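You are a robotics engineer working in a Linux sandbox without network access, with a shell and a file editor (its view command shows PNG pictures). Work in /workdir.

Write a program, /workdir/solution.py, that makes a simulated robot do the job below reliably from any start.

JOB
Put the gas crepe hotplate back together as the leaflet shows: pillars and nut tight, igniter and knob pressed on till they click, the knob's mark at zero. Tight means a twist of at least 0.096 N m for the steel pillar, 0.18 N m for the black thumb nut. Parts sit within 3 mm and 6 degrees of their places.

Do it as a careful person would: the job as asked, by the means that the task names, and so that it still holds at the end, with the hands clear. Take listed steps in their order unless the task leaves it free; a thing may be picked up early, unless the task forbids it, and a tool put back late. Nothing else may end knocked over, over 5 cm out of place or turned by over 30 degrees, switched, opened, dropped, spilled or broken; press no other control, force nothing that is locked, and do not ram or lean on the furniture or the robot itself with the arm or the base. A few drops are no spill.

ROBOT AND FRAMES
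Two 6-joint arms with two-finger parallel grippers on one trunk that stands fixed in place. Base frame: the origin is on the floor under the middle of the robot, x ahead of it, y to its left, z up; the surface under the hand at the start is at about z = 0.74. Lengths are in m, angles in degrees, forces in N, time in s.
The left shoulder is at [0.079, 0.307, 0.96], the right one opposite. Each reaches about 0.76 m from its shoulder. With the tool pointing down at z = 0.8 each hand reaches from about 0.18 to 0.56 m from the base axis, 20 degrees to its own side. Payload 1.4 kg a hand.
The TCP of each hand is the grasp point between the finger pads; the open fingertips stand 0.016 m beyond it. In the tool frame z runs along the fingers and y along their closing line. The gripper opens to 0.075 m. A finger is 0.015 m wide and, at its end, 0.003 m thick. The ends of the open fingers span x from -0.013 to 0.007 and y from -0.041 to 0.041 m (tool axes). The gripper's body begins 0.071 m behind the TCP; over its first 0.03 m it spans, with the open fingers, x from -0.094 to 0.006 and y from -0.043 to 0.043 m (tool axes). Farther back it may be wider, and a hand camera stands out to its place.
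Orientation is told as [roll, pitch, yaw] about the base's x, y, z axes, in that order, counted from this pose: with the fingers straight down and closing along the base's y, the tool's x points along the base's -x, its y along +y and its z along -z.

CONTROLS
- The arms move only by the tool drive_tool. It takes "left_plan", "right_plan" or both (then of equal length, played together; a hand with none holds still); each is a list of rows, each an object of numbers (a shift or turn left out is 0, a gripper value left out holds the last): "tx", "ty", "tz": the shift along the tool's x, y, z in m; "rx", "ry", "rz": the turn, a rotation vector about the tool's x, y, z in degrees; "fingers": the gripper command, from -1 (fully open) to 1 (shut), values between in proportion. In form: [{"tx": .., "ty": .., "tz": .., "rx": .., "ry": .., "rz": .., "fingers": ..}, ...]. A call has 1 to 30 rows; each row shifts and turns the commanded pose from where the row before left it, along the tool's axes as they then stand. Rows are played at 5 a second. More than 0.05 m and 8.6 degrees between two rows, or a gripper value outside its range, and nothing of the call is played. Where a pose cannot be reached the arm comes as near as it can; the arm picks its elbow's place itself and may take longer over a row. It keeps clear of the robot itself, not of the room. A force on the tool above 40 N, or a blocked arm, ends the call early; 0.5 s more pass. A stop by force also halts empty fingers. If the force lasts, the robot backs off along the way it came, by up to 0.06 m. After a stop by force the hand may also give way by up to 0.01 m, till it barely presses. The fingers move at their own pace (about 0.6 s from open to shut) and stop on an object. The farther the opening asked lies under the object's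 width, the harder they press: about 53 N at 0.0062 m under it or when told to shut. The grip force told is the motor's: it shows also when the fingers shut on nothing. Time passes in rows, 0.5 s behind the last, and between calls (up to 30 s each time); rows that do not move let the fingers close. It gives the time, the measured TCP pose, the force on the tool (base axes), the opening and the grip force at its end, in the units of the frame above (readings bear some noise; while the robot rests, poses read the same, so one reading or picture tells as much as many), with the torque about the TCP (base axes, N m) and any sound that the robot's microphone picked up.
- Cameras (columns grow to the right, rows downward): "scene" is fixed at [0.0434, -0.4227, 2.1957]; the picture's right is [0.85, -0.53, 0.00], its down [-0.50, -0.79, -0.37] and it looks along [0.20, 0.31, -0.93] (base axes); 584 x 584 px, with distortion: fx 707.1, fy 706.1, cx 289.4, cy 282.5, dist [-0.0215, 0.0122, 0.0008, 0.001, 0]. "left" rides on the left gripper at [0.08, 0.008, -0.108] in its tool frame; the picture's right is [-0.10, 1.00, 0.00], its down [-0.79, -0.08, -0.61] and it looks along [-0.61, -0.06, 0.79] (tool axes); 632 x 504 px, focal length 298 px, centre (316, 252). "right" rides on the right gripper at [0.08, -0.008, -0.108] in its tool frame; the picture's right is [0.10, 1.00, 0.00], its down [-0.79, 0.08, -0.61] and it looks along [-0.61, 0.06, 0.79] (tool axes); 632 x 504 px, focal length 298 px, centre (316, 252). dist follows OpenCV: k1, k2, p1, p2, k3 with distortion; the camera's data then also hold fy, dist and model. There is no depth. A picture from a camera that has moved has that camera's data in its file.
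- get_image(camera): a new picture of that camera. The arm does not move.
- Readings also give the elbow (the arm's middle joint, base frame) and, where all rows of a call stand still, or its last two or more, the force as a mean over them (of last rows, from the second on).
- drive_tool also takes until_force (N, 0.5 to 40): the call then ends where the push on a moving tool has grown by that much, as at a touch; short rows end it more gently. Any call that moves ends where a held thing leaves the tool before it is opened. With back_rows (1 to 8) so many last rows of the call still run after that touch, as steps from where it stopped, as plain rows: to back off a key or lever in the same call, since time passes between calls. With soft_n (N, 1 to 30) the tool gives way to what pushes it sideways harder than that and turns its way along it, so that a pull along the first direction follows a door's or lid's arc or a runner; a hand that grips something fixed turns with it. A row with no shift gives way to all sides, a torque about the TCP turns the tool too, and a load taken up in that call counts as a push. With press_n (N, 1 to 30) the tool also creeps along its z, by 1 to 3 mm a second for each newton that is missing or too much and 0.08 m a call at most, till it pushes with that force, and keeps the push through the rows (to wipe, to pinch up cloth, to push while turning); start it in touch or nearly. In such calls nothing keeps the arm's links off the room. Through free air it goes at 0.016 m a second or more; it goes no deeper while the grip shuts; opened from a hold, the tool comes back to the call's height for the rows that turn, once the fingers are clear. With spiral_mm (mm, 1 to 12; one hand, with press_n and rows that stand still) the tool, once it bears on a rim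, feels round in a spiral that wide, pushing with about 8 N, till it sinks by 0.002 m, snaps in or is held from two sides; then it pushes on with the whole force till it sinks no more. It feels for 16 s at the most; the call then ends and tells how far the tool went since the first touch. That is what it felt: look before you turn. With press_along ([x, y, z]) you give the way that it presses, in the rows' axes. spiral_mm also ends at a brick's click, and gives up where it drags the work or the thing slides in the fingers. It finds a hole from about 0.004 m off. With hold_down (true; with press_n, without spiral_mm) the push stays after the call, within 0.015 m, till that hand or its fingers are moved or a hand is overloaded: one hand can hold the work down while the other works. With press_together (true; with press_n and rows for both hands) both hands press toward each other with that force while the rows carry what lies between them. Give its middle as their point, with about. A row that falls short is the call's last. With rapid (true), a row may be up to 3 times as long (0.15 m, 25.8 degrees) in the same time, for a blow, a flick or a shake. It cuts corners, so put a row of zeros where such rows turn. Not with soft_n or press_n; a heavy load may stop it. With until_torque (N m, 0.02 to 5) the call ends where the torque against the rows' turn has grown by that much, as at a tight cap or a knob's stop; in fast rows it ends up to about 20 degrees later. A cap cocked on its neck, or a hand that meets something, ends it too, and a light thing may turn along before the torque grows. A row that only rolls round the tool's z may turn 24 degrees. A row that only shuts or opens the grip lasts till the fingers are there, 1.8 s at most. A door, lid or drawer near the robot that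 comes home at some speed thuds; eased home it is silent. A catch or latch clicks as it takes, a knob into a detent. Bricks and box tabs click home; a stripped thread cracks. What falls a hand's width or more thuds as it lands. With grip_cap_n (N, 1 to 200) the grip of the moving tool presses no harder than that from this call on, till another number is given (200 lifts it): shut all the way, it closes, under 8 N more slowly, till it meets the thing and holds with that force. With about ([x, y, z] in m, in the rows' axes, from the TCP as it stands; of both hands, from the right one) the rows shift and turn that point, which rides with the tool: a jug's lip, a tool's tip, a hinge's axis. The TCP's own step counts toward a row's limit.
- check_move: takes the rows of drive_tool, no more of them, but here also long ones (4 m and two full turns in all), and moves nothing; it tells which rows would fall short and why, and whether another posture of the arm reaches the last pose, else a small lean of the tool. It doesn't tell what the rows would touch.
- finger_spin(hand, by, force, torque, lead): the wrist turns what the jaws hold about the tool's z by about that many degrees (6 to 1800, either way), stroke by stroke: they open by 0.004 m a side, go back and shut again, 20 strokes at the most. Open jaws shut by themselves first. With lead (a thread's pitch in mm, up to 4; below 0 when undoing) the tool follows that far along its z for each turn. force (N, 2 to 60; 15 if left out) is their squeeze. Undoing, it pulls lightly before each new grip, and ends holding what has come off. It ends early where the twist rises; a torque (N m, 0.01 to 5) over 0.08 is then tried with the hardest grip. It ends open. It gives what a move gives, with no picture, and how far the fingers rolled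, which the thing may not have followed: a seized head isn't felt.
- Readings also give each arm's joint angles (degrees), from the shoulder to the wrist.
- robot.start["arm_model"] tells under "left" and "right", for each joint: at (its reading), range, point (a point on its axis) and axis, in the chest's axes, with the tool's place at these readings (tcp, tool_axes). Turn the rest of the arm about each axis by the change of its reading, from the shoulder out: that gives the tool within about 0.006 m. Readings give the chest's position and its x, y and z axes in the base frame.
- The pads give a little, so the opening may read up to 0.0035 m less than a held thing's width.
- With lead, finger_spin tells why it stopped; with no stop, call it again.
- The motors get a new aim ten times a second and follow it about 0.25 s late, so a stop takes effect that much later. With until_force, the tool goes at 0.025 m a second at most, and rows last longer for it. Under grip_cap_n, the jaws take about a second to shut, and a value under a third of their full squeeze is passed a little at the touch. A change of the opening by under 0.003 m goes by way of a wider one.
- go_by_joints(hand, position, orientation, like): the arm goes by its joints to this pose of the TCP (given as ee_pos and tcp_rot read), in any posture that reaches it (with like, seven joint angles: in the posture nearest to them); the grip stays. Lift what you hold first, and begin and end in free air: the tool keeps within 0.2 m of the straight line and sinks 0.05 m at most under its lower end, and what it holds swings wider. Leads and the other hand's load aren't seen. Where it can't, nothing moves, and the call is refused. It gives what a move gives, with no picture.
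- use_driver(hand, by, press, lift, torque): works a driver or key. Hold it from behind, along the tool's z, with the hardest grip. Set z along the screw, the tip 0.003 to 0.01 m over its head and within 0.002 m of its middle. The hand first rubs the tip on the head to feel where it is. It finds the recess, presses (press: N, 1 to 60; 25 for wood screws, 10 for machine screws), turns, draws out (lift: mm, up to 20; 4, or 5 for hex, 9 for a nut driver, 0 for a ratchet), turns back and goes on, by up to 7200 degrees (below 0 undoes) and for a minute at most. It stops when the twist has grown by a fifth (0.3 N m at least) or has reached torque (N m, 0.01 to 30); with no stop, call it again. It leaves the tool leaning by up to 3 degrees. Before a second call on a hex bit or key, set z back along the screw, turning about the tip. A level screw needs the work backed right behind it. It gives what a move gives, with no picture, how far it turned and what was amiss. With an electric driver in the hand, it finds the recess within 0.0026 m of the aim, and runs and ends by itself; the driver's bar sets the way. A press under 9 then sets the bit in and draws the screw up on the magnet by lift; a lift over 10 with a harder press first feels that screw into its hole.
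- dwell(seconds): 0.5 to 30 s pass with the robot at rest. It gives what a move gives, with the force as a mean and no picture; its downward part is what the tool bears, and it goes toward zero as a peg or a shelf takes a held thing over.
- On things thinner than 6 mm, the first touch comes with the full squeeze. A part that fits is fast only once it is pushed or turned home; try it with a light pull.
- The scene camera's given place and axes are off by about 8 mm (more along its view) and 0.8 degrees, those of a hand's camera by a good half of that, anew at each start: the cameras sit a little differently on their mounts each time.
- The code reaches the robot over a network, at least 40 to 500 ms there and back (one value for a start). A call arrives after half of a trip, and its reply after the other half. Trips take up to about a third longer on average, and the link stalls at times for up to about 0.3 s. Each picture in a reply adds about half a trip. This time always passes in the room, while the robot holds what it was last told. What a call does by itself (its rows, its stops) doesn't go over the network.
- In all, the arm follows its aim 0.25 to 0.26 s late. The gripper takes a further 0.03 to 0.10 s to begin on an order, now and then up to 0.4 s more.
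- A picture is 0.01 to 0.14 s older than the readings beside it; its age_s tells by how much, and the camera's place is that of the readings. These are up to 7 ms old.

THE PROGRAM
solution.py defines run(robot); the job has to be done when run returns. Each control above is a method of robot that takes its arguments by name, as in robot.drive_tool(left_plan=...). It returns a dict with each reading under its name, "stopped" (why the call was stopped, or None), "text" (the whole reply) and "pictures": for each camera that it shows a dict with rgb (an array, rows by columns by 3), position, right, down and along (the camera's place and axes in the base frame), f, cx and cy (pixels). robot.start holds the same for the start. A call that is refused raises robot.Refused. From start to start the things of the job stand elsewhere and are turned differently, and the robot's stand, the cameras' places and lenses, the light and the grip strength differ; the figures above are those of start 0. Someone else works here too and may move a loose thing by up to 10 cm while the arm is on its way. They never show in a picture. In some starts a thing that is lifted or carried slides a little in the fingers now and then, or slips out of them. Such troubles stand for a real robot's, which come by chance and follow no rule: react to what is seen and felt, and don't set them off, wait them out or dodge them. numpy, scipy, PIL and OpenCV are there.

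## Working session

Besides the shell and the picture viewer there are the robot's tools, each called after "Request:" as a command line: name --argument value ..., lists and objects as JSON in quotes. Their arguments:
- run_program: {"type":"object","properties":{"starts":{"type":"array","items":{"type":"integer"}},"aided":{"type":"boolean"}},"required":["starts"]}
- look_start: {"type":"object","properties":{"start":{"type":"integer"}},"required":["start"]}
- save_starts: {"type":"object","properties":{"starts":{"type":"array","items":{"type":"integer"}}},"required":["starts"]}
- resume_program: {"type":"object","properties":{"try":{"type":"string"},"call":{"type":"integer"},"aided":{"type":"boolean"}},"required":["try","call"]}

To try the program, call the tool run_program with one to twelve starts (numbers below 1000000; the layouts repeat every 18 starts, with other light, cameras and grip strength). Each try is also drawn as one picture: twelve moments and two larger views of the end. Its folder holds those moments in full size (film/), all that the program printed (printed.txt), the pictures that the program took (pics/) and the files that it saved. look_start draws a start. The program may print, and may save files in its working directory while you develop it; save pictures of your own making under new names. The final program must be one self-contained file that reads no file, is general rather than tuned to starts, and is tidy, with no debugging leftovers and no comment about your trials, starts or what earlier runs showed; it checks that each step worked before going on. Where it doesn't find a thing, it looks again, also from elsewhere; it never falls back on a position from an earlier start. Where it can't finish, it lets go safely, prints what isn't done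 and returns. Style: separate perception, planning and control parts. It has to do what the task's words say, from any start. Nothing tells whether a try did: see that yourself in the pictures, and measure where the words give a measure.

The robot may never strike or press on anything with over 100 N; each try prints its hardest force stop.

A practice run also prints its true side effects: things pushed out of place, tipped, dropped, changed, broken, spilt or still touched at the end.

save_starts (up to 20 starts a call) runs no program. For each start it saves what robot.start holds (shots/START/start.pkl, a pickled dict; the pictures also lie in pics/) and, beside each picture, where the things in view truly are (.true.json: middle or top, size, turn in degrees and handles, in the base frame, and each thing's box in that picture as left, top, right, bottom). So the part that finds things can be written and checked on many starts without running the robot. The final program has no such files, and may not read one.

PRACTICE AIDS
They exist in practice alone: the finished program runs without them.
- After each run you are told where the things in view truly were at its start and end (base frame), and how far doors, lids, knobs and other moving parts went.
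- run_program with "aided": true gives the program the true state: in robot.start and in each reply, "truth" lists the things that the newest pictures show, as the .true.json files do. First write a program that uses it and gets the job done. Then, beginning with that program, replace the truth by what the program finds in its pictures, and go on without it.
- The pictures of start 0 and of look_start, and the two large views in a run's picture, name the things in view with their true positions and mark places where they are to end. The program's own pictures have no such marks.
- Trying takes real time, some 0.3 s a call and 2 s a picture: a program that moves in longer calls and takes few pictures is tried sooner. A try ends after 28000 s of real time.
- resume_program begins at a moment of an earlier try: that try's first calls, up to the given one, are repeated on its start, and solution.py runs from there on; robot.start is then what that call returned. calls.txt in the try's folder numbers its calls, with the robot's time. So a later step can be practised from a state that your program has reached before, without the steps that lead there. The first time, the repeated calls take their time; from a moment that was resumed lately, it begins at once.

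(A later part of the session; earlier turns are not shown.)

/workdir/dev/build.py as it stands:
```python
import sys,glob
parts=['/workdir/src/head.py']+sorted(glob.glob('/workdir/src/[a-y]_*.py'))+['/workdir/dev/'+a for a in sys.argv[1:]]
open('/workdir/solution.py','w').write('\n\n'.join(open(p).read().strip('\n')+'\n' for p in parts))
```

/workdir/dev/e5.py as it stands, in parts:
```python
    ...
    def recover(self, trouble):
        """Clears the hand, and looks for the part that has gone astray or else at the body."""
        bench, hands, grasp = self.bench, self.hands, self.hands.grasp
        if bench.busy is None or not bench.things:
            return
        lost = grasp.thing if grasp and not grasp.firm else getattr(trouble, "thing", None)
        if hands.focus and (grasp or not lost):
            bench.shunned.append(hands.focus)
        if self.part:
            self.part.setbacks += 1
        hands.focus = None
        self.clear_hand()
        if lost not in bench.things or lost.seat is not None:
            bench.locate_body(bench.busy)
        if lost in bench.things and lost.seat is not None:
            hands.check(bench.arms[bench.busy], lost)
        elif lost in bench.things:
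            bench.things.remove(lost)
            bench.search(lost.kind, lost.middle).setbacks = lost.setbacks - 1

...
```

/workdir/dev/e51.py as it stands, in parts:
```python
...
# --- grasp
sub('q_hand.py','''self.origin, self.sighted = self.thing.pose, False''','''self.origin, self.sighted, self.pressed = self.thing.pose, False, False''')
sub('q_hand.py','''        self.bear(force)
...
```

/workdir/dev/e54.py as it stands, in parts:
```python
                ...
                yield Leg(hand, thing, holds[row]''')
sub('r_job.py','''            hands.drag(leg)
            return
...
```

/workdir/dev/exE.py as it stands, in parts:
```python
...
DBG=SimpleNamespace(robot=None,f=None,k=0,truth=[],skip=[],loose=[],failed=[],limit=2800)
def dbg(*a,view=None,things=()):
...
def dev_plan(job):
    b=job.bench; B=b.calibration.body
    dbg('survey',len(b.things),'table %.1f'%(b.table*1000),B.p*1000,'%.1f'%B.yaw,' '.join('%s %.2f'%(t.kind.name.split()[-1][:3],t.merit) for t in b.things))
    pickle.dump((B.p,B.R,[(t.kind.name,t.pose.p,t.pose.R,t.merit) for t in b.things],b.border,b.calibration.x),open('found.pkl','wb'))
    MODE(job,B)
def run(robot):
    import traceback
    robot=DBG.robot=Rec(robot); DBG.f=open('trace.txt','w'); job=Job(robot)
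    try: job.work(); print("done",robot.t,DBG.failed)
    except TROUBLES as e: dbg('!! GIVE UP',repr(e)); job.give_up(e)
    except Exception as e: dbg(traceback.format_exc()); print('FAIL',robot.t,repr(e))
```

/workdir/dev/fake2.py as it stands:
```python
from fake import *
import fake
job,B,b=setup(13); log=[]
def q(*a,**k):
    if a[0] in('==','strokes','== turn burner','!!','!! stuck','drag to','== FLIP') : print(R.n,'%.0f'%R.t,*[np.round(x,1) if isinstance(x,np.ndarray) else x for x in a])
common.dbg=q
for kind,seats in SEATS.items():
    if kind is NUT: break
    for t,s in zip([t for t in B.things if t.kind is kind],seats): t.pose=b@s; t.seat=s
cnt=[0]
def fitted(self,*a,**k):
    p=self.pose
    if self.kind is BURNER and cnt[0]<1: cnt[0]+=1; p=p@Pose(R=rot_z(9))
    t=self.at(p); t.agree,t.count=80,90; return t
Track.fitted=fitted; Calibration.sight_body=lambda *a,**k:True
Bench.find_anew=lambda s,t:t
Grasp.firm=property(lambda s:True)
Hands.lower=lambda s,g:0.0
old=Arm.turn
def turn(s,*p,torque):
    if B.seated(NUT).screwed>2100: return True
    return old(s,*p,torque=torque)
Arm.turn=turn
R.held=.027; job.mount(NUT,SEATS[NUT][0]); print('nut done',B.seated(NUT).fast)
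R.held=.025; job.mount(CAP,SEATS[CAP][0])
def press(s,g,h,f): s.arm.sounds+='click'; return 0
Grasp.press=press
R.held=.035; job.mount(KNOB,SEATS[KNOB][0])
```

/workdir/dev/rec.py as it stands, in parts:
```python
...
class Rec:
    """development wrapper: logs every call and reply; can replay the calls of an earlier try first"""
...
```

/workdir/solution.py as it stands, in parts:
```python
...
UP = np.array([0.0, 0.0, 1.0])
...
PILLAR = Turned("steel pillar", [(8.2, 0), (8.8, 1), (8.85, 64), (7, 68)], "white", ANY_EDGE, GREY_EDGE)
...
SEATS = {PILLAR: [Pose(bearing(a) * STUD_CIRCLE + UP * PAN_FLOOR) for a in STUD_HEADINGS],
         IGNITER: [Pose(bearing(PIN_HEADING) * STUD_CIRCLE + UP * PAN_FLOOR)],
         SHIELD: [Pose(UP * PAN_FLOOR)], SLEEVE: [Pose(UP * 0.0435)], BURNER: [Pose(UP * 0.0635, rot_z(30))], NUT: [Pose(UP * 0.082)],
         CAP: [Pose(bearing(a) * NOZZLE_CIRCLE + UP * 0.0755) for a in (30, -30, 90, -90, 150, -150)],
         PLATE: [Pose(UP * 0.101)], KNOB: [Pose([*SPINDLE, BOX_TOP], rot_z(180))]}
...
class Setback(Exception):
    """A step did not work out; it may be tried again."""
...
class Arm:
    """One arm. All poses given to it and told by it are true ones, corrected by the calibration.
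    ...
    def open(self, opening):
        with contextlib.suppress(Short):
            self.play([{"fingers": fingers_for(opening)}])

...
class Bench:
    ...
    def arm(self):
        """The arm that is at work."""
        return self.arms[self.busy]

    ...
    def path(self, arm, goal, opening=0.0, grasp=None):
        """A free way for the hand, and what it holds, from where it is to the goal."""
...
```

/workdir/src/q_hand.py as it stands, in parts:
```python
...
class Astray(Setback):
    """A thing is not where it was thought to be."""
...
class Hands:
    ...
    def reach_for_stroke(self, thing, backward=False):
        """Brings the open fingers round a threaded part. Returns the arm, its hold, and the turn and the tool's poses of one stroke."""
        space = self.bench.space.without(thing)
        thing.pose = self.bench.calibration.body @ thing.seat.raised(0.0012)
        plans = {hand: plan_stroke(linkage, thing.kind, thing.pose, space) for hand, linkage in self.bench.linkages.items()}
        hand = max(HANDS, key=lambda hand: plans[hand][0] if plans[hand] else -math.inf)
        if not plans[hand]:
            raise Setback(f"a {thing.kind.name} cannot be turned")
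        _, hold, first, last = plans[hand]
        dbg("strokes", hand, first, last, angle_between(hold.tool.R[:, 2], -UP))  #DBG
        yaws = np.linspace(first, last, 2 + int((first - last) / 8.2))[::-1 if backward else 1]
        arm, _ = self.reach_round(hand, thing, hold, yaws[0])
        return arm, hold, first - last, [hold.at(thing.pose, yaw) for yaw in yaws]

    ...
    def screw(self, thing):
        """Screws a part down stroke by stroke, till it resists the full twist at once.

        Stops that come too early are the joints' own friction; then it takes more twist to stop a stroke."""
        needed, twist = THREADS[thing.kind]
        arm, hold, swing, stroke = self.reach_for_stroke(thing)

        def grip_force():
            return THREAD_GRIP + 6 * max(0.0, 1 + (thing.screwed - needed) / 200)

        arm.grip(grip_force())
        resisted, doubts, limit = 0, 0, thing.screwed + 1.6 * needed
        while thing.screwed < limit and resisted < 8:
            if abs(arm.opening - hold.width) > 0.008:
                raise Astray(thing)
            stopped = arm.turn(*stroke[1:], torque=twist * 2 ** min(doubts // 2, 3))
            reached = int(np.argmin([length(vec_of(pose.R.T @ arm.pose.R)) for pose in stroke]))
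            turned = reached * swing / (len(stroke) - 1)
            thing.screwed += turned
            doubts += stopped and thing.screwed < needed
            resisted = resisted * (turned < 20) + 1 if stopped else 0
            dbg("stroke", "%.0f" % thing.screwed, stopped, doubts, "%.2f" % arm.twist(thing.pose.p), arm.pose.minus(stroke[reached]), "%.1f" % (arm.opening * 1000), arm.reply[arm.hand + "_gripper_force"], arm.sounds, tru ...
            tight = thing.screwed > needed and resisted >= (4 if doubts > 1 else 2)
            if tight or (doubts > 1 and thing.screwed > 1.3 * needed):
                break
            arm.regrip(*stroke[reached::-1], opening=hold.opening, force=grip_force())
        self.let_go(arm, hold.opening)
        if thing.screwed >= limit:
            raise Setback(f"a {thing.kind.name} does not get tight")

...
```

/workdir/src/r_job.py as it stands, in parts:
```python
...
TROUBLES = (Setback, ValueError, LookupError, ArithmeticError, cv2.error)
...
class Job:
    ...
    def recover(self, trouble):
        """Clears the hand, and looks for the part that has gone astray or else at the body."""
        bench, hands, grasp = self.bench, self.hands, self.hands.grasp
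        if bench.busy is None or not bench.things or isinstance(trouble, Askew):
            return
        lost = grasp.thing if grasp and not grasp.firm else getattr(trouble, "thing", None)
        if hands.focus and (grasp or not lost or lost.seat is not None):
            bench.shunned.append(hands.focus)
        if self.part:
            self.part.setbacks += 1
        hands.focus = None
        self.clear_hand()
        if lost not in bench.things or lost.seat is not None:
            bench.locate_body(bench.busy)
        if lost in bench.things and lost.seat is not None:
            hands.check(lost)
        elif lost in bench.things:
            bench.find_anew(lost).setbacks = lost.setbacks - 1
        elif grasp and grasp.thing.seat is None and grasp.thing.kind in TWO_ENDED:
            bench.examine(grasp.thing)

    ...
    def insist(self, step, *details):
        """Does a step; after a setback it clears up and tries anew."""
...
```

```bash
cd /workdir/dev; cat > /tmp/e3.py <<'E'
import sys; sys.path.insert(0,'/workdir/dev'); from ed import *
sub('r_job.py','if hands.focus and (grasp or not lost or lost.seat is not None):','if hands.focus and (grasp or not lost):')
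sub('q_hand.py','''        if not plans[hand]:
            raise Setback(f"a {thing.kind.name} cannot be turned")''','''        if not plans[hand]:
            self.bench.shunned.clear()
            raise Setback(f"a {thing.kind.name} cannot be turned")''')
sub('q_hand.py','''        Stops that come too early are the joints' own friction; then it takes more twist to stop a stroke."""''','''        Stops that come too early are the joints' own friction; then it takes more twist to stop a stroke.
        If the fingers soon miss the part, the strokes are next begun from another side."""''')
sub('q_hand.py','''        resisted, doubts, limit = 0, 0, thing.screwed + 1.6 * needed
''','''        resisted, doubts, soon, limit = 0, 0, thing.screwed + 3.5 * swing, thing.screwed + 1.6 * needed
''')
sub('q_hand.py','''            if abs(arm.opening - hold.width) > 0.008:
                raise Astray(thing)
            stopped''','''            if abs(arm.opening - hold.width) > 0.008:
                if thing.screwed < soon:
                    self.bench.shunned.append(self.focus)
                raise Astray(thing)
            stopped''')
E
python3 /tmp/e3.py
cat > modeI.py <<'E'
def MODE(job,B): pass
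def run(robot):
    import traceback
    robot=DBG.robot=Rec(robot); DBG.f=open('trace.txt','w'); job=Job(robot); b=job.bench; DBG.limit=520
    class Stop(BaseException): pass
    turn=Arm.turn; count=[0]
    def watched(arm,*poses,torque):
        count[0]+=1
        if count[0]>8 or robot.t>450: raise Stop
        return turn(arm,*poses,torque=torque)
    Arm.turn=watched
    try:
        job.insist(b.survey); dev_plan(job)
        job.insist(job.shift_body)
        job.insist(job.mount,PILLAR,SEATS[PILLAR][0]); print('done',robot.t)
    except Stop: print('stopped',robot.t)
    except TROUBLES as e: dbg('!! GIVE UP',repr(e)); print('gave up',e)
    except Exception as e: dbg(traceback.format_exc()); print('FAIL',robot.t,repr(e))
E
timeout 100 python3 fake2.py | tail -4; python3 build.py rec.py exE.py modeI.py; python3 -m py_compile ../solution.py
```

```text
115 276 strokes right 450.0 315.0 19.999999999999993
nut done True
127 293 == brass flame cap right True  cost 1.6 lean 30/30 [319.  -47.2 741.2] 
145 321 == gas knob right True  cost 0.9 lean 10/10 [355.9  98.4 741.2] 
```

Request:
run_program --starts '[247,229,1021,1039]' --aided true

```text
start 247: the program ran to its end; ended at 385 s after 172 calls; force stops 0; side effects: gg pillar2 is still touched; picture: runs/033_start247/film.png
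truly, at the start (base frame, m): hotplate body middle [0.532, -0.088, 0.787], turned -89.0 degrees; blue drip shield middle [0.61, -0.331, 0.749], turned -86.0 degrees; copper sleeve middle [0.466, -0.254, 0.75], turned 33.0 degrees; star burner middle [0.68, -0.549, 0.751], turned -112.0 degrees; brass flame cap middle [0.327, -0.043, 0.748], turned 86.0 degrees; brass flame cap middle [0.341, -0.309, 0.748], turned -78.0 degrees; brass flame cap middle [0.419, -0.321, 0.748], turned -76.0 degrees; brass flame cap middle [0.417, -0.498, 0.748], turned 127.0 degrees; brass flame cap middle [0.494, -0.351, 0.748], turned -91.0 degrees; brass flame cap middle [0.311, -0.116, 0.748], turned -147.0 degrees; baking plate middle [0.581, 0.198, 0.762], turned -95.0 degrees; steel pillar middle [0.429, 0.381, 0.774], turned -40.0 degrees; steel pillar middle [0.356, 0.247, 0.786], turned -94.0 degrees; steel pillar middle [0.4, 0.205, 0.774], turned -165.0 degrees; white igniter middle [0.41, 0.127, 0.769], turned 167.0 degrees; black thumb nut middle [0.78, -0.16, 0.748], turned -25.0 degrees
truly, at the end (base frame, m): hotplate body middle [0.512, -0.061, 0.787], turned -81.0 degrees; blue drip shield middle [0.61, -0.331, 0.749], turned -86.0 degrees; copper sleeve middle [0.466, -0.254, 0.75], turned 33.0 degrees; star burner middle [0.68, -0.549, 0.751], turned -112.0 degrees; brass flame cap middle [0.327, -0.043, 0.748], turned 86.0 degrees; brass flame cap middle [0.341, -0.309, 0.748], turned -78.0 degrees; brass flame cap middle [0.419, -0.321, 0.748], turned -76.0 degrees; brass flame cap middle [0.417, -0.498, 0.748], turned 127.0 degrees; brass flame cap middle [0.494, -0.351, 0.748], turned -91.0 degrees; brass flame cap middle [0.311, -0.116, 0.748], turned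 -147.0 degrees; baking plate middle [0.581, 0.198, 0.762], turned -95.0 degrees; steel pillar middle [0.429, 0.381, 0.774], turned -40.0 degrees; steel pillar middle [0.353, 0.247, 0.786], turned -95.0 degrees; steel pillar middle [0.628, -0.042, 0.816], turned -34.0 degrees; white igniter middle [0.41, 0.127, 0.769], turned 167.0 degrees; black thumb nut middle [0.78, -0.16, 0.748], turned -25.0 degrees
stopped 384.6

start 229: the program ran to its end; ended at 424 s after 195 calls; force stops 0; side effects: gg pillar2 is still touched; picture: runs/033_start229/film.png
truly, at the start (base frame, m): hotplate body middle [0.532, -0.088, 0.787], turned -89.0 degrees; blue drip shield middle [0.61, -0.331, 0.749], turned -86.0 degrees; copper sleeve middle [0.466, -0.254, 0.75], turned 33.0 degrees; star burner middle [0.68, -0.549, 0.751], turned -112.0 degrees; brass flame cap middle [0.327, -0.043, 0.748], turned 86.0 degrees; brass flame cap middle [0.341, -0.309, 0.748], turned -78.0 degrees; brass flame cap middle [0.419, -0.321, 0.748], turned -76.0 degrees; brass flame cap middle [0.417, -0.498, 0.748], turned 127.0 degrees; brass flame cap middle [0.494, -0.351, 0.748], turned -91.0 degrees; brass flame cap middle [0.311, -0.116, 0.748], turned -147.0 degrees; baking plate middle [0.581, 0.198, 0.762], turned -95.0 degrees; steel pillar middle [0.429, 0.381, 0.774], turned -40.0 degrees; steel pillar middle [0.356, 0.247, 0.786], turned -94.0 degrees; steel pillar middle [0.4, 0.205, 0.774], turned -165.0 degrees; white igniter middle [0.41, 0.127, 0.769], turned 167.0 degrees; black thumb nut middle [0.78, -0.16, 0.748], turned -25.0 degrees
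truly, at the end (base frame, m): hotplate body middle [0.512, -0.062, 0.787], turned -82.0 degrees; blue drip shield middle [0.61, -0.331, 0.749], turned -86.0 degrees; copper sleeve middle [0.466, -0.254, 0.75], turned 33.0 degrees; star burner middle [0.68, -0.549, 0.751], turned -112.0 degrees; brass flame cap middle [0.327, -0.043, 0.748], turned 86.0 degrees; brass flame cap middle [0.341, -0.309, 0.748], turned -78.0 degrees; brass flame cap middle [0.419, -0.321, 0.748], turned -76.0 degrees; brass flame cap middle [0.417, -0.498, 0.748], turned 127.0 degrees; brass flame cap middle [0.494, -0.351, 0.748], turned -91.0 degrees; brass flame cap middle [0.311, -0.116, 0.748], turned -147.0 degrees; baking plate middle [0.581, 0.198, 0.762], turned -95.0 degrees; steel pillar middle [0.429, 0.381, 0.774], turned -40.0 degrees; steel pillar middle [0.354, 0.247, 0.786], turned -95.0 degrees; steel pillar middle [0.628, -0.045, 0.815], turned -90.0 degrees; white igniter middle [0.41, 0.127, 0.769], turned 167.0 degrees; black thumb nut middle [0.78, -0.16, 0.748], turned -25.0 degrees
stopped 423.9

start 1021: the program ran to its end; ended at 318 s after 143 calls; force stops 0; side effects: gg pillar2 is still touched; picture: runs/033_start1021/film.png
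truly, at the start (base frame, m): hotplate body middle [0.532, -0.088, 0.787], turned -89.0 degrees; blue drip shield middle [0.61, -0.331, 0.749], turned -86.0 degrees; copper sleeve middle [0.466, -0.254, 0.75], turned 33.0 degrees; star burner middle [0.68, -0.549, 0.751], turned -112.0 degrees; brass flame cap middle [0.327, -0.043, 0.748], turned 86.0 degrees; brass flame cap middle [0.341, -0.309, 0.748], turned -78.0 degrees; brass flame cap middle [0.419, -0.321, 0.748], turned -76.0 degrees; brass flame cap middle [0.417, -0.498, 0.748], turned 127.0 degrees; brass flame cap middle [0.494, -0.351, 0.748], turned -91.0 degrees; brass flame cap middle [0.311, -0.116, 0.748], turned -147.0 degrees; baking plate middle [0.581, 0.198, 0.762], turned -95.0 degrees; steel pillar middle [0.429, 0.381, 0.774], turned -40.0 degrees; steel pillar middle [0.356, 0.247, 0.786], turned -94.0 degrees; steel pillar middle [0.4, 0.205, 0.774], turned -165.0 degrees; white igniter middle [0.41, 0.127, 0.769], turned 167.0 degrees; black thumb nut middle [0.78, -0.16, 0.748], turned -25.0 degrees
truly, at the end (base frame, m): hotplate body middle [0.514, -0.063, 0.787], turned -81.0 degrees; blue drip shield middle [0.61, -0.331, 0.749], turned -86.0 degrees; copper sleeve middle [0.466, -0.254, 0.75], turned 33.0 degrees; star burner middle [0.68, -0.549, 0.751], turned -112.0 degrees; brass flame cap middle [0.341, -0.309, 0.748], turned -78.0 degrees; brass flame cap middle [0.419, -0.321, 0.748], turned -76.0 degrees; brass flame cap middle [0.417, -0.498, 0.748], turned 127.0 degrees; brass flame cap middle [0.494, -0.351, 0.748], turned -91.0 degrees; brass flame cap middle [0.311, -0.116, 0.748], turned -147.0 degrees; baking plate middle [0.581, 0.198, 0.762], turned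 -95.0 degrees; steel pillar middle [0.429, 0.381, 0.774], turned -40.0 degrees; steel pillar middle [0.354, 0.247, 0.786], turned -95.0 degrees; steel pillar middle [0.629, -0.045, 0.816], turned -26.0 degrees; white igniter middle [0.41, 0.127, 0.769], turned 167.0 degrees; black thumb nut middle [0.78, -0.16, 0.748], turned -25.0 degrees; peg board middle [0.364, 0.254, 0.75], turned -95.0 degrees
stopped 317.7

start 1039: the program ran to its end; ended at 458 s after 203 calls; force stops 0; side effects: gg pillar2 is still touched; picture: runs/033_start1039/film.png
truly, at the start (base frame, m): hotplate body middle [0.532, -0.088, 0.787], turned -89.0 degrees; blue drip shield middle [0.61, -0.331, 0.749], turned -86.0 degrees; copper sleeve middle [0.466, -0.254, 0.75], turned 33.0 degrees; star burner middle [0.68, -0.549, 0.751], turned -112.0 degrees; brass flame cap middle [0.327, -0.043, 0.748], turned 86.0 degrees; brass flame cap middle [0.341, -0.309, 0.748], turned -78.0 degrees; brass flame cap middle [0.419, -0.321, 0.748], turned -76.0 degrees; brass flame cap middle [0.417, -0.498, 0.748], turned 127.0 degrees; brass flame cap middle [0.494, -0.351, 0.748], turned -91.0 degrees; brass flame cap middle [0.311, -0.116, 0.748], turned -147.0 degrees; baking plate middle [0.581, 0.198, 0.762], turned -95.0 degrees; steel pillar middle [0.429, 0.381, 0.774], turned -40.0 degrees; steel pillar middle [0.356, 0.247, 0.786], turned -94.0 degrees; steel pillar middle [0.4, 0.205, 0.774], turned -165.0 degrees; white igniter middle [0.41, 0.127, 0.769], turned 167.0 degrees; black thumb nut middle [0.78, -0.16, 0.748], turned -25.0 degrees
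truly, at the end (base frame, m): hotplate body middle [0.497, -0.045, 0.787], turned -81.0 degrees; blue drip shield middle [0.61, -0.331, 0.749], turned -86.0 degrees; copper sleeve middle [0.466, -0.254, 0.75], turned 33.0 degrees; star burner middle [0.68, -0.549, 0.751], turned -112.0 degrees; brass flame cap middle [0.321, -0.043, 0.748], turned 85.0 degrees; brass flame cap middle [0.341, -0.309, 0.748], turned -78.0 degrees; brass flame cap middle [0.419, -0.321, 0.748], turned -76.0 degrees; brass flame cap middle [0.417, -0.498, 0.748], turned 127.0 degrees; brass flame cap middle [0.494, -0.351, 0.748], turned -91.0 degrees; brass flame cap middle [0.311, -0.116, 0.748], turned -147.0 degrees; baking plate middle [0.581, 0.198, 0.762], turned -95.0 degrees; steel pillar middle [0.429, 0.381, 0.774], turned -40.0 degrees; steel pillar middle [0.355, 0.247, 0.786], turned -94.0 degrees; steel pillar middle [0.612, -0.027, 0.816], turned 12.0 degrees; white igniter middle [0.41, 0.127, 0.769], turned 167.0 degrees; black thumb nut middle [0.78, -0.16, 0.748], turned -25.0 degrees
stopped 457.6
```

```bash
cd /workdir; for s in 247 229 1021 1039; do echo "=== $s"; sed -n '/strokes/,$p' runs/033_start$s/trace.txt | cut -c1-190 | tail -40; done
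```

```text
=== 247
149 309s strokes right 410.0 340.0 37.0 
151 313s sight True [-4.9 -1.7 -2.5  0.1 -0.   0.4] 
153 316s sight True [-3.1 -1.1 -1.7 -0.   0.1 -0. ] 
155 323s down [0.1 0.3 0.1 0.2 0.1 0.1] q [ 19.3  66.5  37.9  40.5  64.  -32.2] 
157 328s stroke 70 False 0 0.18 [ 5.2  3.5 12.   1.4 -1.7  0.5] 17.0 41.7   z43 
159 336s stroke 140 False 0 0.09 [-1.4  2.1  3.6  1.  -0.1  0.7] 16.9 40.2   z43 
161 343s stroke 210 False 0 0.27 [-2.2  2.4 -3.8  0.9  0.8  0.7] 16.6 34.7   z43 
163 352s stroke 280 False 0 0.15 [-2.1  0.6 -4.   0.9  0.6  0.7] 16.7 34.5   z42 
165 359s stroke 350 False 0 -0.01 [ 6.2  1.6 12.5  1.6 -1.5  0.3] 17.3 40.2   z42 
167 366s stroke 420 False 0 0.18 [-0.3  0.4  2.7  1.  -0.1  1.1] 17.0 38.9   z42 
169 374s stroke 490 False 0 0.18 [-1.8 -0.5 -3.7  0.9  0.8  0.7] 17.0 34.8   z42 
171 380s stroke 560 False 0 0.21 [-0.6  1.9  1.8  1.6  0.   0.8] 16.9 41.9   z42 
=== 229
155 306s strokes right 415.0 340.0 37.0 
157 310s sight True [-3.6 -0.9 -1.3 -0.1  0.2  0. ] 
159 313s sight True [-5.2 -1.6 -0.9  0.2  0.5  0.1] 
161 320s down [ 0.5  0.2  2.3  0.2 -0.2  0.1] q [ 18.7  69.   32.4  44.7  62.3 -36.3] 
163 326s stroke 75 False 0 0.13 [-1.5  2.   7.5  0.9 -0.3  1. ] 16.7 34.5   z43 
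165 334s stroke 150 False 0 0.03 [-3.4  5.2  3.1  1.4  0.3  0.8] 15.5 36.8   z43 
167 343s stroke 225 False 0 0.03 [-6.6  3.3 -5.1  1.2  1.8  0.7] 15.7 38.7   z42 
169 352s stroke 300 False 0 0.04 [-4.1  3.4  3.4  1.2  0.4  0.9] 15.7 34.7   z42 
171 362s stroke 375 False 0 0.24 [-11.    1.3 -10.4   0.6   2.6   0.7] 15.3 39.6   z42 
173 370s stroke 450 False 0 0.25 [-4.7  3.3  1.7  0.9  0.6  0.8] 15.5 36.7   z42 
175 379s stroke 525 False 0 0.27 [-11.5   0.2 -12.1   0.2   2.3   1.3] 15.5 37.6   z42 
177 388s stroke 600 False 0 0.26 [-5.2  3.  -2.4  1.3  0.9  0.9] 15.3 38.4   z41 
178 393s !! a steel pillar is not where it was 
187 407s body 3 3 [522.6 -61.6 742.2] 8.121746527799466 
188 407s check True 0.73/24 [-0.2 -0.  -2.7 -0.   0.1 -0. ] tru [ 0.1 -0.5 -2.5] T0 Y-90 z41 #7
188 407s strokes right 415.0 340.0 37.0 
190 413s sight True [-5.6 -0.3 -1.1 -0.1  0.1  0.1] 
192 416s sight True [-7.3 -0.7 -0.3  0.5  0.4  0.5] 
194 423s down [-0.3 -0.3  1.8 -0.1 -0.  -0. ] q [ 18.8  68.8  33.   44.7  62.9 -36.2] 
=== 1021
120 242s strokes right 410.0 340.0 37.0 
122 246s sight True [-4.3 -2.  -1.3 -0.4  0.   0.1] 
124 249s sight True [-5.7 -2.4 -1.2 -0.3  0.   0.3] 
126 256s down [-0.4  0.5  0.9  0.1  0.1 -0.1] q [ 19.1  67.2  36.7  40.7  64.5 -31.7] 
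128 261s stroke 70 False 0 0.01 [ 5.8  5.  13.9  1.5 -1.8  0.7] 16.9 35.2   z43 
130 269s stroke 140 False 0 0.07 [ 7.5  4.3 16.1  1.2 -2.3  0.7] 16.8 41.4   z43 
132 276s stroke 210 False 0 0.19 [ 5.7  5.4  8.7  1.9 -1.3  0.8] 17.2 41.9   z43 
134 283s stroke 280 False 0 0.23 [ 3.1  6.4  8.7  1.6 -1.1  0.8] 16.7 34.8   z42 
136 291s stroke 350 False 0 0.15 [ 2.3  2.7  5.1  1.  -0.7  0.7] 16.7 42.0   z42 
138 299s stroke 420 False 0 0.23 [ 0.1  4.5  6.1  1.5 -0.4  1. ] 16.6 33.8   z42 
140 306s stroke 490 False 0 0.07 [ 4.9  5.9 15.1  1.7 -1.9  1. ] 16.9 42.2   z42 
142 314s stroke 560 False 0 0.20 [ 5.2  4.9 13.4  1.6 -1.7  1. ] 17.2 34.0   z42 
=== 1039
162 343s strokes right 420.0 340.0 37.0 
164 347s retake [ 0.6 -1.4 -1. ] [-0.1  0.3 -0.3  0.3  0.   0. ] 
166 348s sight True [-2.7 -2.3 -1.1 -0.1  0.1  0. ] 
169 354s sight True [-4.2 -3.2 -1.6  0.1  0.3  0.8] 
171 361s down [ 1.  -0.4  0.5  0.1 -0.1 -0.1] q [ 20.5  67.4  35.8  44.   61.3 -38.9] 
173 367s stroke 80 False 0 0.25 [-0.1  3.   7.5  1.4 -0.2  0.8] 17.0 41.8   z43 
175 376s stroke 160 False 0 0.02 [-3.4  0.6 -1.7  0.8  1.   0.4] 17.1 34.8   z43 
177 385s stroke 240 False 0 0.33 [-5.9  3.8 -3.   1.4  1.6  0.6] 15.5 36.4   z42 
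178 390s !! the right arm stopped: stopped in row 16 (right hand): the held thing left the tool; the commanded pose is now the measured one 
187 404s body 3 3 [514.4 -56.7 742.8] 6.896337504532994 
187 404s strokes right 395.0 335.0 37.0 
189 408s sight True [-1.5 -2.8 -1.3 -0.2  0.   0. ] 
191 412s sight True [-1.3 -2.9 -0.7 -0.2 -0.1  0. ] 
192 416s down [ 0.5  0.6  1.6  0.  -0.3  0. ] q [ 23.5  55.8  59.5  24.2  75.5 -14.5] 
194 422s stroke 300 False 0 0.21 [ 5.6  4.   5.5  0.8 -1.6  0.9] 17.3 41.5   z42 
196 430s stroke 360 False 0 -0.00 [ 3.8  1.4  3.4  0.5 -1.2  0.8] 17.3 40.1   z42 
198 437s stroke 420 False 0 0.13 [ 8.3  4.  10.4  1.  -2.4  0.9] 17.3 40.7   z42 
200 445s stroke 480 False 0 0.02 [ 9.1  3.  13.2  1.  -2.4  0.9] 17.2 41.9   z42 
202 453s stroke 540 False 0 -0.00 [ 9.6  3.5 15.1  1.2 -2.8  1. ] 17.3 40.3   z42 
```

```bash
cd /workdir; for s in 1039 247 229; do echo "=== $s"; sed -n '/survey/,/== steel/p' runs/033_start$s/trace.txt | cut -c1-170 | tail -32; done; grep -h "slide \|== body\|body 3 3\|survey" runs/030_start10{03,21,39}/trace.txt runs/026_start218/trace.txt runs/024_start200/trace.txt | cut -c1-110 | head -70; grep -n "def slide_body" -A22 src/q_hand.py; grep -n "def shift_body" -A12 src/r_job.py
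```

```text
=== 1039
84 158s survey 18 table 741.3 [545.5 -92.5 741.3] 0.5 lea 0.54 pla 0.82 shi 0.41 bur 0.43 boa 0.60 sle 0.48 nut 0.58 kno 0.49 pil 0.67 pil 0.65 ign 0.55 pil 0.51 cap 0.55
84 158s == body left 2.1889654812757087 [-26.4  31.4   0. ] 
87 181s retake [ 0.8  1.5 -0.9] [-0.2  0.1  0.   0.  -0.1 -0.1] 
89 182s sight True [ 0.1  0.2 -0.7  0.1 -0.   0. ] 
91 185s sight True [ 0.1  0.6 -0.3 -0.  -0.   0. ] 
94 195s down [-0.3 -0.4  0.6 -0.   0.1 -0.1] q [ 36.9  66.   46.4  29.8  81.6 -10.5] 
95 196s grip 12.7 50.4 
96 198s slide 3.0 0.05 [ 0.2  3.  -0.4 -2.  -2.6  0.2] [9.8, -8.8, 0.7] 
97 200s slide 4.5 0.10 [-1.4  4.4 -1.4 -2.2 -2.7  0.4] [9.2, -8.0, 0.1] 
98 202s slide 6.0 0.14 [-2.3  5.7 -2.3 -2.2 -2.5  0.6] [7.4, -7.5, 0.0] 
99 204s slide 7.5 0.21 [-3.8  7.8 -2.1 -2.1 -2.4  0.6] [8.8, -9.6, 0.0] 
100 206s slide 9.0 0.33 [-6.8 11.9 -2.1 -1.7 -1.9  0.7] [10.6, -11.0, -0.6] 
101 209s slide 10.5 0.55 [-12.1  19.   -2.4  -1.1  -1.3   0.8] [9.1, -9.3, 0.0] 
102 211s !! the left arm stopped: stopped in row 7 (left hand): the arm was blocked; the commanded pose is now the measured one 
111 226s body 3 3 [545.5 -92.5 741.3] 0.4731612014775238 
111 226s == body left 3.878117463273405 [-26.4  31.4   0. ] 
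113 232s sight True [ 14.1 -22.6  -0.3  -0.1  -0.   -0.6] 
116 238s sight True [ 11.2 -20.5   0.8  -0.    0.3  -0.5] 
117 242s down [0.2 0.5 0.7 0.  0.1 0.1] q [ 39.9  59.9  58.3  25.4 102.   16.6] 
118 244s grip 12.5 50.3 
119 246s slide 3.0 0.06 [-0.2  2.8 -0.8 -1.6 -2.6 -0.5] [7.2, -7.0, 0.6] 
120 248s slide 4.5 0.11 [-1.8  4.2 -1.8 -1.7 -2.7 -0.6] [1.7, -2.6, -0.2] 
121 250s slide 6.0 0.14 [-3.   5.2 -1.6 -1.5 -2.6 -0.5] [8.3, -8.9, -0.8] 
122 252s slide 7.5 0.21 [-5.1  7.2 -1.9 -1.2 -2.4 -0.6] [10.9, -10.7, 0.3] 
123 254s slide 9.0 0.34 [-8.8 11.1 -1.8 -1.1 -2.3 -0.7] [9.0, -11.4, -0.7] 
124 257s slide 10.5 0.54 [-14.2  16.7  -2.3  -0.6  -1.8  -0.6] [7.5, -9.9, -0.3] 
125 259s slide 12.0 0.78 [-20.3  24.4  -2.2  -0.4  -1.6  -0.3] [8.1, -10.8, -0.4] 
126 261s slide 13.5 0.95 [-24.7  30.2  -2.3   0.2  -0.7   0.2] [10.6, -12.0, -0.3] 
136 283s body 3 3 [517.1 -55.8 741.2] 6.733818738831579 
136 283s == steel pillar right True  cost 2.1 lean 30/30 [397.7 201.1 741.3]  
=== 247
80 148s survey 18 table 740.2 [546.  -90.7 740.2] 0.9 lea 0.55 pla 0.74 shi 0.47 bur 0.52 boa 0.68 sle 0.46 nut 0.74 kno 0.46 pil 0.64 pil 0.60 ign 0.54 pil 0.48 cap 0.60
80 148s == body left 2.1992767208583537 [-26.4  31.4   0. ] 
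83 168s sight True [ 0.3  1.1  0.   0.1 -0.1  0. ] 
85 171s sight True [ 1.   1.3 -0.2  0.1  0.   0. ] 
86 174s down [-0.2  0.4 -2.2 -0.1  0.2 -0.1] q [ 36.8  65.4  48.3  28.4  81.6 -10.8] 
87 176s grip 12.7 50.1 
88 178s slide 3.0 0.05 [-0.1  2.7 -0.8 -2.3 -2.5  0.3] [9.0, -7.6, 0.4] 
89 180s slide 4.5 0.09 [-1.   3.7 -1.5 -2.3 -2.6  0.5] [9.9, -8.4, 0.9] 
90 182s slide 6.0 0.18 [-3.2  7.  -2.1 -2.2 -2.2  0.8] [10.1, -10.1, 0.2] 
91 184s slide 7.5 0.34 [-7.2 12.3 -2.2 -1.9 -1.8  0.9] [7.7, -9.1, 0.4] 
92 186s slide 9.0 0.57 [-12.7  20.   -2.2  -1.2  -1.4   0.8] [10.4, -9.8, 0.3] 
93 188s slide 10.5 0.84 [-19.   29.1  -2.3  -0.9  -1.1   0.8] [8.5, -9.5, 0.0] 
94 190s slide 12.0 1.02 [-23.3  35.3  -2.9   0.1  -0.2   1.2] [7.4, -8.8, 1.3] 
104 209s body 3 3 [525.1 -60.8 740.1] 8.94639857734694 
104 209s == steel pillar right True  cost 3.8 lean 37/37 [397.1 202.8 740.2]  
=== 229
102 185s survey 18 table 741.0 [546.2 -90.9 741. ] 1.2 lea 0.38 pla 0.58 shi 0.44 bur 0.29 boa 0.42 sle 0.44 nut 0.55 kno 0.49 ign 0.57 pil 0.53 pil 0.47 pil 0.43 cap 0.5
102 185s == body left 2.231310652678248 [-26.4  31.4   0. ] 
105 206s retake [ 0.6 -0.2  0.1] [-0.   0.5 -0.9  0.5 -0.1 -0.1] 
107 207s sight True [ 1.2  1.8  0.3  0.1 -0.   0. ] 
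109 210s sight True [ 1.   0.8  0.1  0.1  0.  -0. ] 
112 219s down [ 0.7  0.   0.1 -0.1 -0.2  0. ] q [ 36.8  65.3  48.   28.3  82.  -10.7] 
113 220s grip 12.9 49.5 
114 222s slide 3.0 0.08 [-1.1  3.4 -2.1 -2.3 -2.4  0.4] [-0.1, -1.5, -0.3] 
115 224s slide 4.5 0.09 [-1.2  3.6 -1.7 -2.3 -2.5  0.3] [8.9, -8.2, -0.6] 
116 226s slide 6.0 0.13 [-2.4  5.1 -2.3 -2.2 -2.4  0.4] [4.2, -5.9, 0.8] 
117 228s slide 7.5 0.25 [-5.2  9.  -2.4 -2.  -2.1  0.4] [8.0, -7.8, -0.2] 
118 230s slide 9.0 0.40 [-8.6 14.1 -2.4 -1.9 -1.7  0.4] [11.4, -10.2, 0.2] 
119 232s slide 10.5 0.61 [-13.7  21.3  -1.8  -1.2  -1.4   0.6] [15.9, -15.0, 0.1] 
120 234s slide 12.0 0.87 [-20.1  29.8  -2.9  -0.7  -0.9   0.6] [11.2, -10.5, 0.0] 
121 236s slide 13.5 1.01 [-23.6  34.4  -2.2   0.1  -0.1   0.7] [13.9, -12.6, 0.1] 
131 256s body 3 3 [525.3 -62.2 741.1] 7.888065537040007 
131 256s == steel pillar right True  cost 3.8 lean 37/37 [396.6 203.  741. ]  
132 285s survey 18 table 739.5 [546.5 -90.  739.5] 1.2 lea 0.60 pla 0.85 shi 0.43 bur 0.36 boa 0.57 sle 0.58 n
132 285s == body left 2.2212247942757184 [-26.4  31.4   0. ] 
144 331s slide 3.0 0.06 [-0.   3.2  0.1 -2.  -2.3  0.1] [8.6, -7.7, 0.7] 
145 334s slide 4.5 0.11 [-1.7  4.5 -1.1 -2.4 -2.6  0.2] [8.7, -8.0, -0.8] 
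146 336s slide 6.0 0.16 [-2.4  6.3 -1.3 -2.2 -2.5  0.4] [9.0, -9.0, 0.3] 
147 339s slide 7.5 0.29 [-6.1 10.6 -1.  -1.7 -2.   0.8] [11.7, -10.5, 0.4] 
148 341s slide 9.0 0.45 [-9.7 15.9 -1.9 -1.7 -1.6  0.7] [7.5, -8.2, -1.1] 
149 344s slide 10.5 0.66 [-14.8  23.2  -1.9  -1.2  -1.4   0.5] [9.5, -10.8, 0.6] 
150 346s slide 12.0 0.92 [-21.1  31.5  -1.9  -0.4  -0.6   0.8] [9.6, -9.0, 0.5] 
151 348s slide 13.5 1.01 [-23.6  34.2  -1.9   0.2  -0.    1. ] [11.7, -10.4, -1.2] 
161 372s body 3 3 [525.4 -61.4 739.7] 7.526649974471752 
68 120s survey 18 table 739.7 [546.2 -91.1 739.7] 1.1 lea 0.54 pla 0.78 shi 0.46 bur 0.53 boa 0.57 sle 0.53 nu
68 120s == body left 2.2097295278494253 [-26.4  31.4   0. ] 
79 155s slide 3.0 0.06 [-0.6  2.7 -0.8 -2.  -2.3  0. ] [8.2, -7.7, -0.6] 
80 157s slide 4.5 0.10 [-1.7  4.1 -1.4 -2.2 -2.5  0.2] [12.5, -11.3, 0.1] 
81 159s slide 6.0 0.17 [-3.   6.6 -1.8 -2.2 -2.2  0.3] [6.7, -7.1, -0.2] 
82 162s slide 7.5 0.28 [-5.8 10.1 -2.2 -1.8 -1.8  0.5] [7.8, -7.9, -0.1] 
83 164s slide 9.0 0.44 [-9.5 15.4 -2.3 -1.6 -1.7  0.4] [10.0, -9.4, -0.8] 
84 166s slide 10.5 0.69 [-15.3  23.9  -2.3  -1.1  -1.3   1. ] [9.2, -10.9, -0.1] 
85 168s slide 12.0 0.96 [-21.9  33.   -3.   -0.5  -0.4   1. ] [6.5, -8.6, -0.2] 
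95 188s body 3 3 [525.7 -63.8 739.5] 8.672610693110755 
132 255s survey 18 table 742.3 [544.6 -92.4 742.3] 0.3 lea 0.60 pla 0.81 shi 0.42 bur 0.39 boa 0.48 sle 0.47 k
132 255s == body left 2.174082528932212 [-26.4  31.4   0. ] 
141 290s slide 3.0 0.06 [-0.6  2.8 -0.6 -2.3 -2.6  0.1] [8.3, -7.1, -0.7] 
142 292s slide 4.5 0.10 [-1.8  3.7 -1.8 -2.3 -2.7  0.3] [7.7, -8.0, -0.5] 
143 294s slide 6.0 0.14 [-2.8  5.3 -1.5 -2.2 -2.5  0.6] [10.8, -10.1, 0.1] 
144 296s slide 7.5 0.27 [-6.   9.5 -0.9 -1.8 -2.1  0.7] [15.1, -13.6, -0.2] 
145 298s slide 9.0 0.46 [-10.4  16.1  -1.9  -1.4  -1.5   0.7] [10.0, -10.5, -0.3] 
146 300s slide 10.5 0.71 [-16.2  24.2  -2.4  -0.9  -1.1   0.4] [8.6, -9.4, 0.9] 
147 302s slide 12.0 0.95 [-22.   32.4  -2.2  -0.   -0.5   0.6] [10.3, -9.9, -0.4] 
157 323s body 3 3 [525.  -66.1 741.9] 6.58380653241818 
68 121s survey 18 table 741.0 [669.   -0.5 741. ] -0.1 lea 0.40 pla 0.67 shi 0.50 bur 0.74 boa 0.66 sle 0.53 n
68 121s == body left 2.627440011054788 [-37.2  17.3   0. ] 
77 155s slide 3.0 0.07 [-2.8  1.  -0.4 -1.6 -3.   0.2] [17.5, -8.0, 0.0] 
78 157s slide 4.5 0.17 [-6.4  2.7 -1.3 -1.5 -2.7  0.3] [12.5, -5.6, 0.6] 
79 159s slide 6.0 0.33 [-11.6   6.6  -0.7  -1.3  -2.5   0.4] [21.2, -9.1, -0.9] 
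80 162s slide 7.5 0.51 [-18.3  10.   -2.   -1.   -1.9   0.6] [14.3, -6.3, -0.4] 
81 164s slide 9.0 0.75 [-26.7  15.9  -2.1  -0.6  -1.3   0.7] [14.6, -6.3, 0.5] 
82 166s slide 10.5 0.89 [-32.9  16.   -2.9  -0.4  -0.9   0.5] [14.0, -6.6, -0.5] 
83 168s slide 12.0 0.98 [-35.4  19.6  -2.7  -0.   -0.    0.6] [10.8, -4.6, 0.6] 
93 188s body 3 3 [638.   17.1 741. ] 1.7810353199702629 
130 258s body 3 3 [637.6  16.1 741.2] 1.6548539361099903 
142 276s body 3 3 [637.7  17.1 741.4] 1.8534190599104932 
265 552s body 3 3 [640.2  16.9 741.4] 1.2195980501541044 
566 1271s body 3 3 [640.1  17.8 741.4] 1.0792242685341762 
684 1498s body 3 3 [640.3  17.6 741.4] 1.151981129118606 
701 1533s body 3 3 [640.3  17.9 741.4] 1.128812374512563 
798 1815s body 3 3 [640.9  18.2 741.4] 1.489567395049903 
79 138s survey 18 table 740.5 [664.1   2.9 740.5] 0.2 lea 0.40 pla 0.56 shi 0.51 bur 0.65 boa 0.48 sle 0.44 nu
79 138s == body left 2.579959856282994 [-37.2  17.3   0. ] 
89 164s slide 3.0 0.11 [-3.8  2.4 -0.2 -1.6 -2.9  0.3] [14.9, -6.8, 0.5] 
90 166s slide 4.5 0.22 [-7.8  4.4 -1.1 -1.4 -2.5  0.5] [13.6, -5.8, -0.6] 
91 168s slide 6.0 0.37 [-13.5   7.3  -1.9  -1.2  -2.3   0.5] [12.9, -6.2, 0.1] 
92 170s slide 7.5 0.56 [-20.2  11.1  -2.4  -0.8  -1.6   0.6] [13.4, -6.2, -0.1] 
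93 172s slide 9.0 0.80 [-29.3  15.2  -2.9  -0.6  -1.3   0.6] [13.4, -4.9, 0.5] 
94 174s slide 10.5 0.91 [-33.3  17.1  -3.   -0.3  -0.7   0.6] [13.3, -5.7, -0.2] 
95 176s slide 12.0 0.96 [-35.   17.7  -2.6  -0.1  -0.2   0.6] [20.5, -8.4, -0.4] 
105 194s body 3 3 [633.5  20.  740.8] 2.056264140122042 
218 424s body 3 3 [634.3  20.3 740.7] 1.7264857055982454 
1067 2191s body 3 3 [634.5  21.4 740.7] 1.8381659361941733 
1158 2331s body 3 3 [635.8  19.  740.7] 1.6387792021000678 
1247 2469s body 3 3 [634.7  21.  740.7] 1.7996765167221158 
1336 2606s body 3 3 [635.   20.6 740.7] 1.8101283639473766 
1427 2743s body 3 3 [635.1  21.  740.6] 1.814901761265446 
217:    def slide_body(self, leg):
218-        """Pulls the body by its post, ever harder, till it has come the way."""
219-        shift = leg.goal.p - leg.thing.pose.p
220-        _, arm = self.take_hold(leg)
221-        start, come = arm.pose, 0.0
222-        for force in np.arange(3.0, 24.0, 1.5):
223-            arm.load = (unit(shift) * force, [-0.003, 0.0, 0.008])
224-            arm.creep(*[start.shifted(shift * share) for share in np.linspace(come, min(come + 0.4, 1.0), 6)], shake=0.4)
225-            come = (arm.pose.p - start.p) @ shift / (shift @ shift)
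226-            dbg("slide", force, "%.2f" % come, arm.pose.minus(start), arm.reply[arm.hand + "_wrist_force"])  #DBG
227-            if come > 0.93:
228-                break
229-        arm.relax()
230-        shift = (arm.pose.p - start.p) * [1, 1, 0]
231-        self.bench.calibration.put_body(self.bench.calibration.body.shifted(shift), 3, 3)
232-        self.let_go(arm, leg.hold.opening + 0.01)
233-
234-    def turn_burner(self, leg):
235-        """Turns the burner on its post by one of its nozzles."""
236-        _, arm = self.take_hold(leg)
237-        start, end = arm.pose, leg.goal @ leg.thing.pose.inv() @ arm.pose
238-        arm.settle(*[start.blend(end, share) for share in np.linspace(0.2, 1, 5)], shake=0.6, within=1.5)
239-        dbg("turned burner", arm.pose.minus(end), end.minus(start))  #DBG
159:    def shift_body(self):
160-        """Slides the body a little if a stud is too far off to screw a pillar on, or if it bars the way to a far part."""
161-        leg = None if self.body_slid else plan_body_shift(self.bench.linkages, self.bench.calibration.body, self.bench.space)
162-        if leg:
163-            dbg("== body", leg.hand, leg.cost, (leg.goal.p - leg.thing.pose.p) * 1000)  #DBG
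164-            self.hands.slide_body(leg)
165-            self.body_slid = True
166-            self.bench.locate_body(leg.hand, 3, 3)
167-
168-    def insist(self, step, *details):
169-        """Does a step; after a setback it clears up and tries anew."""
170-        trouble, patience, self.bench.body_checked = None, ATTEMPTS, False
171-        self.bench.shunned.clear()
```

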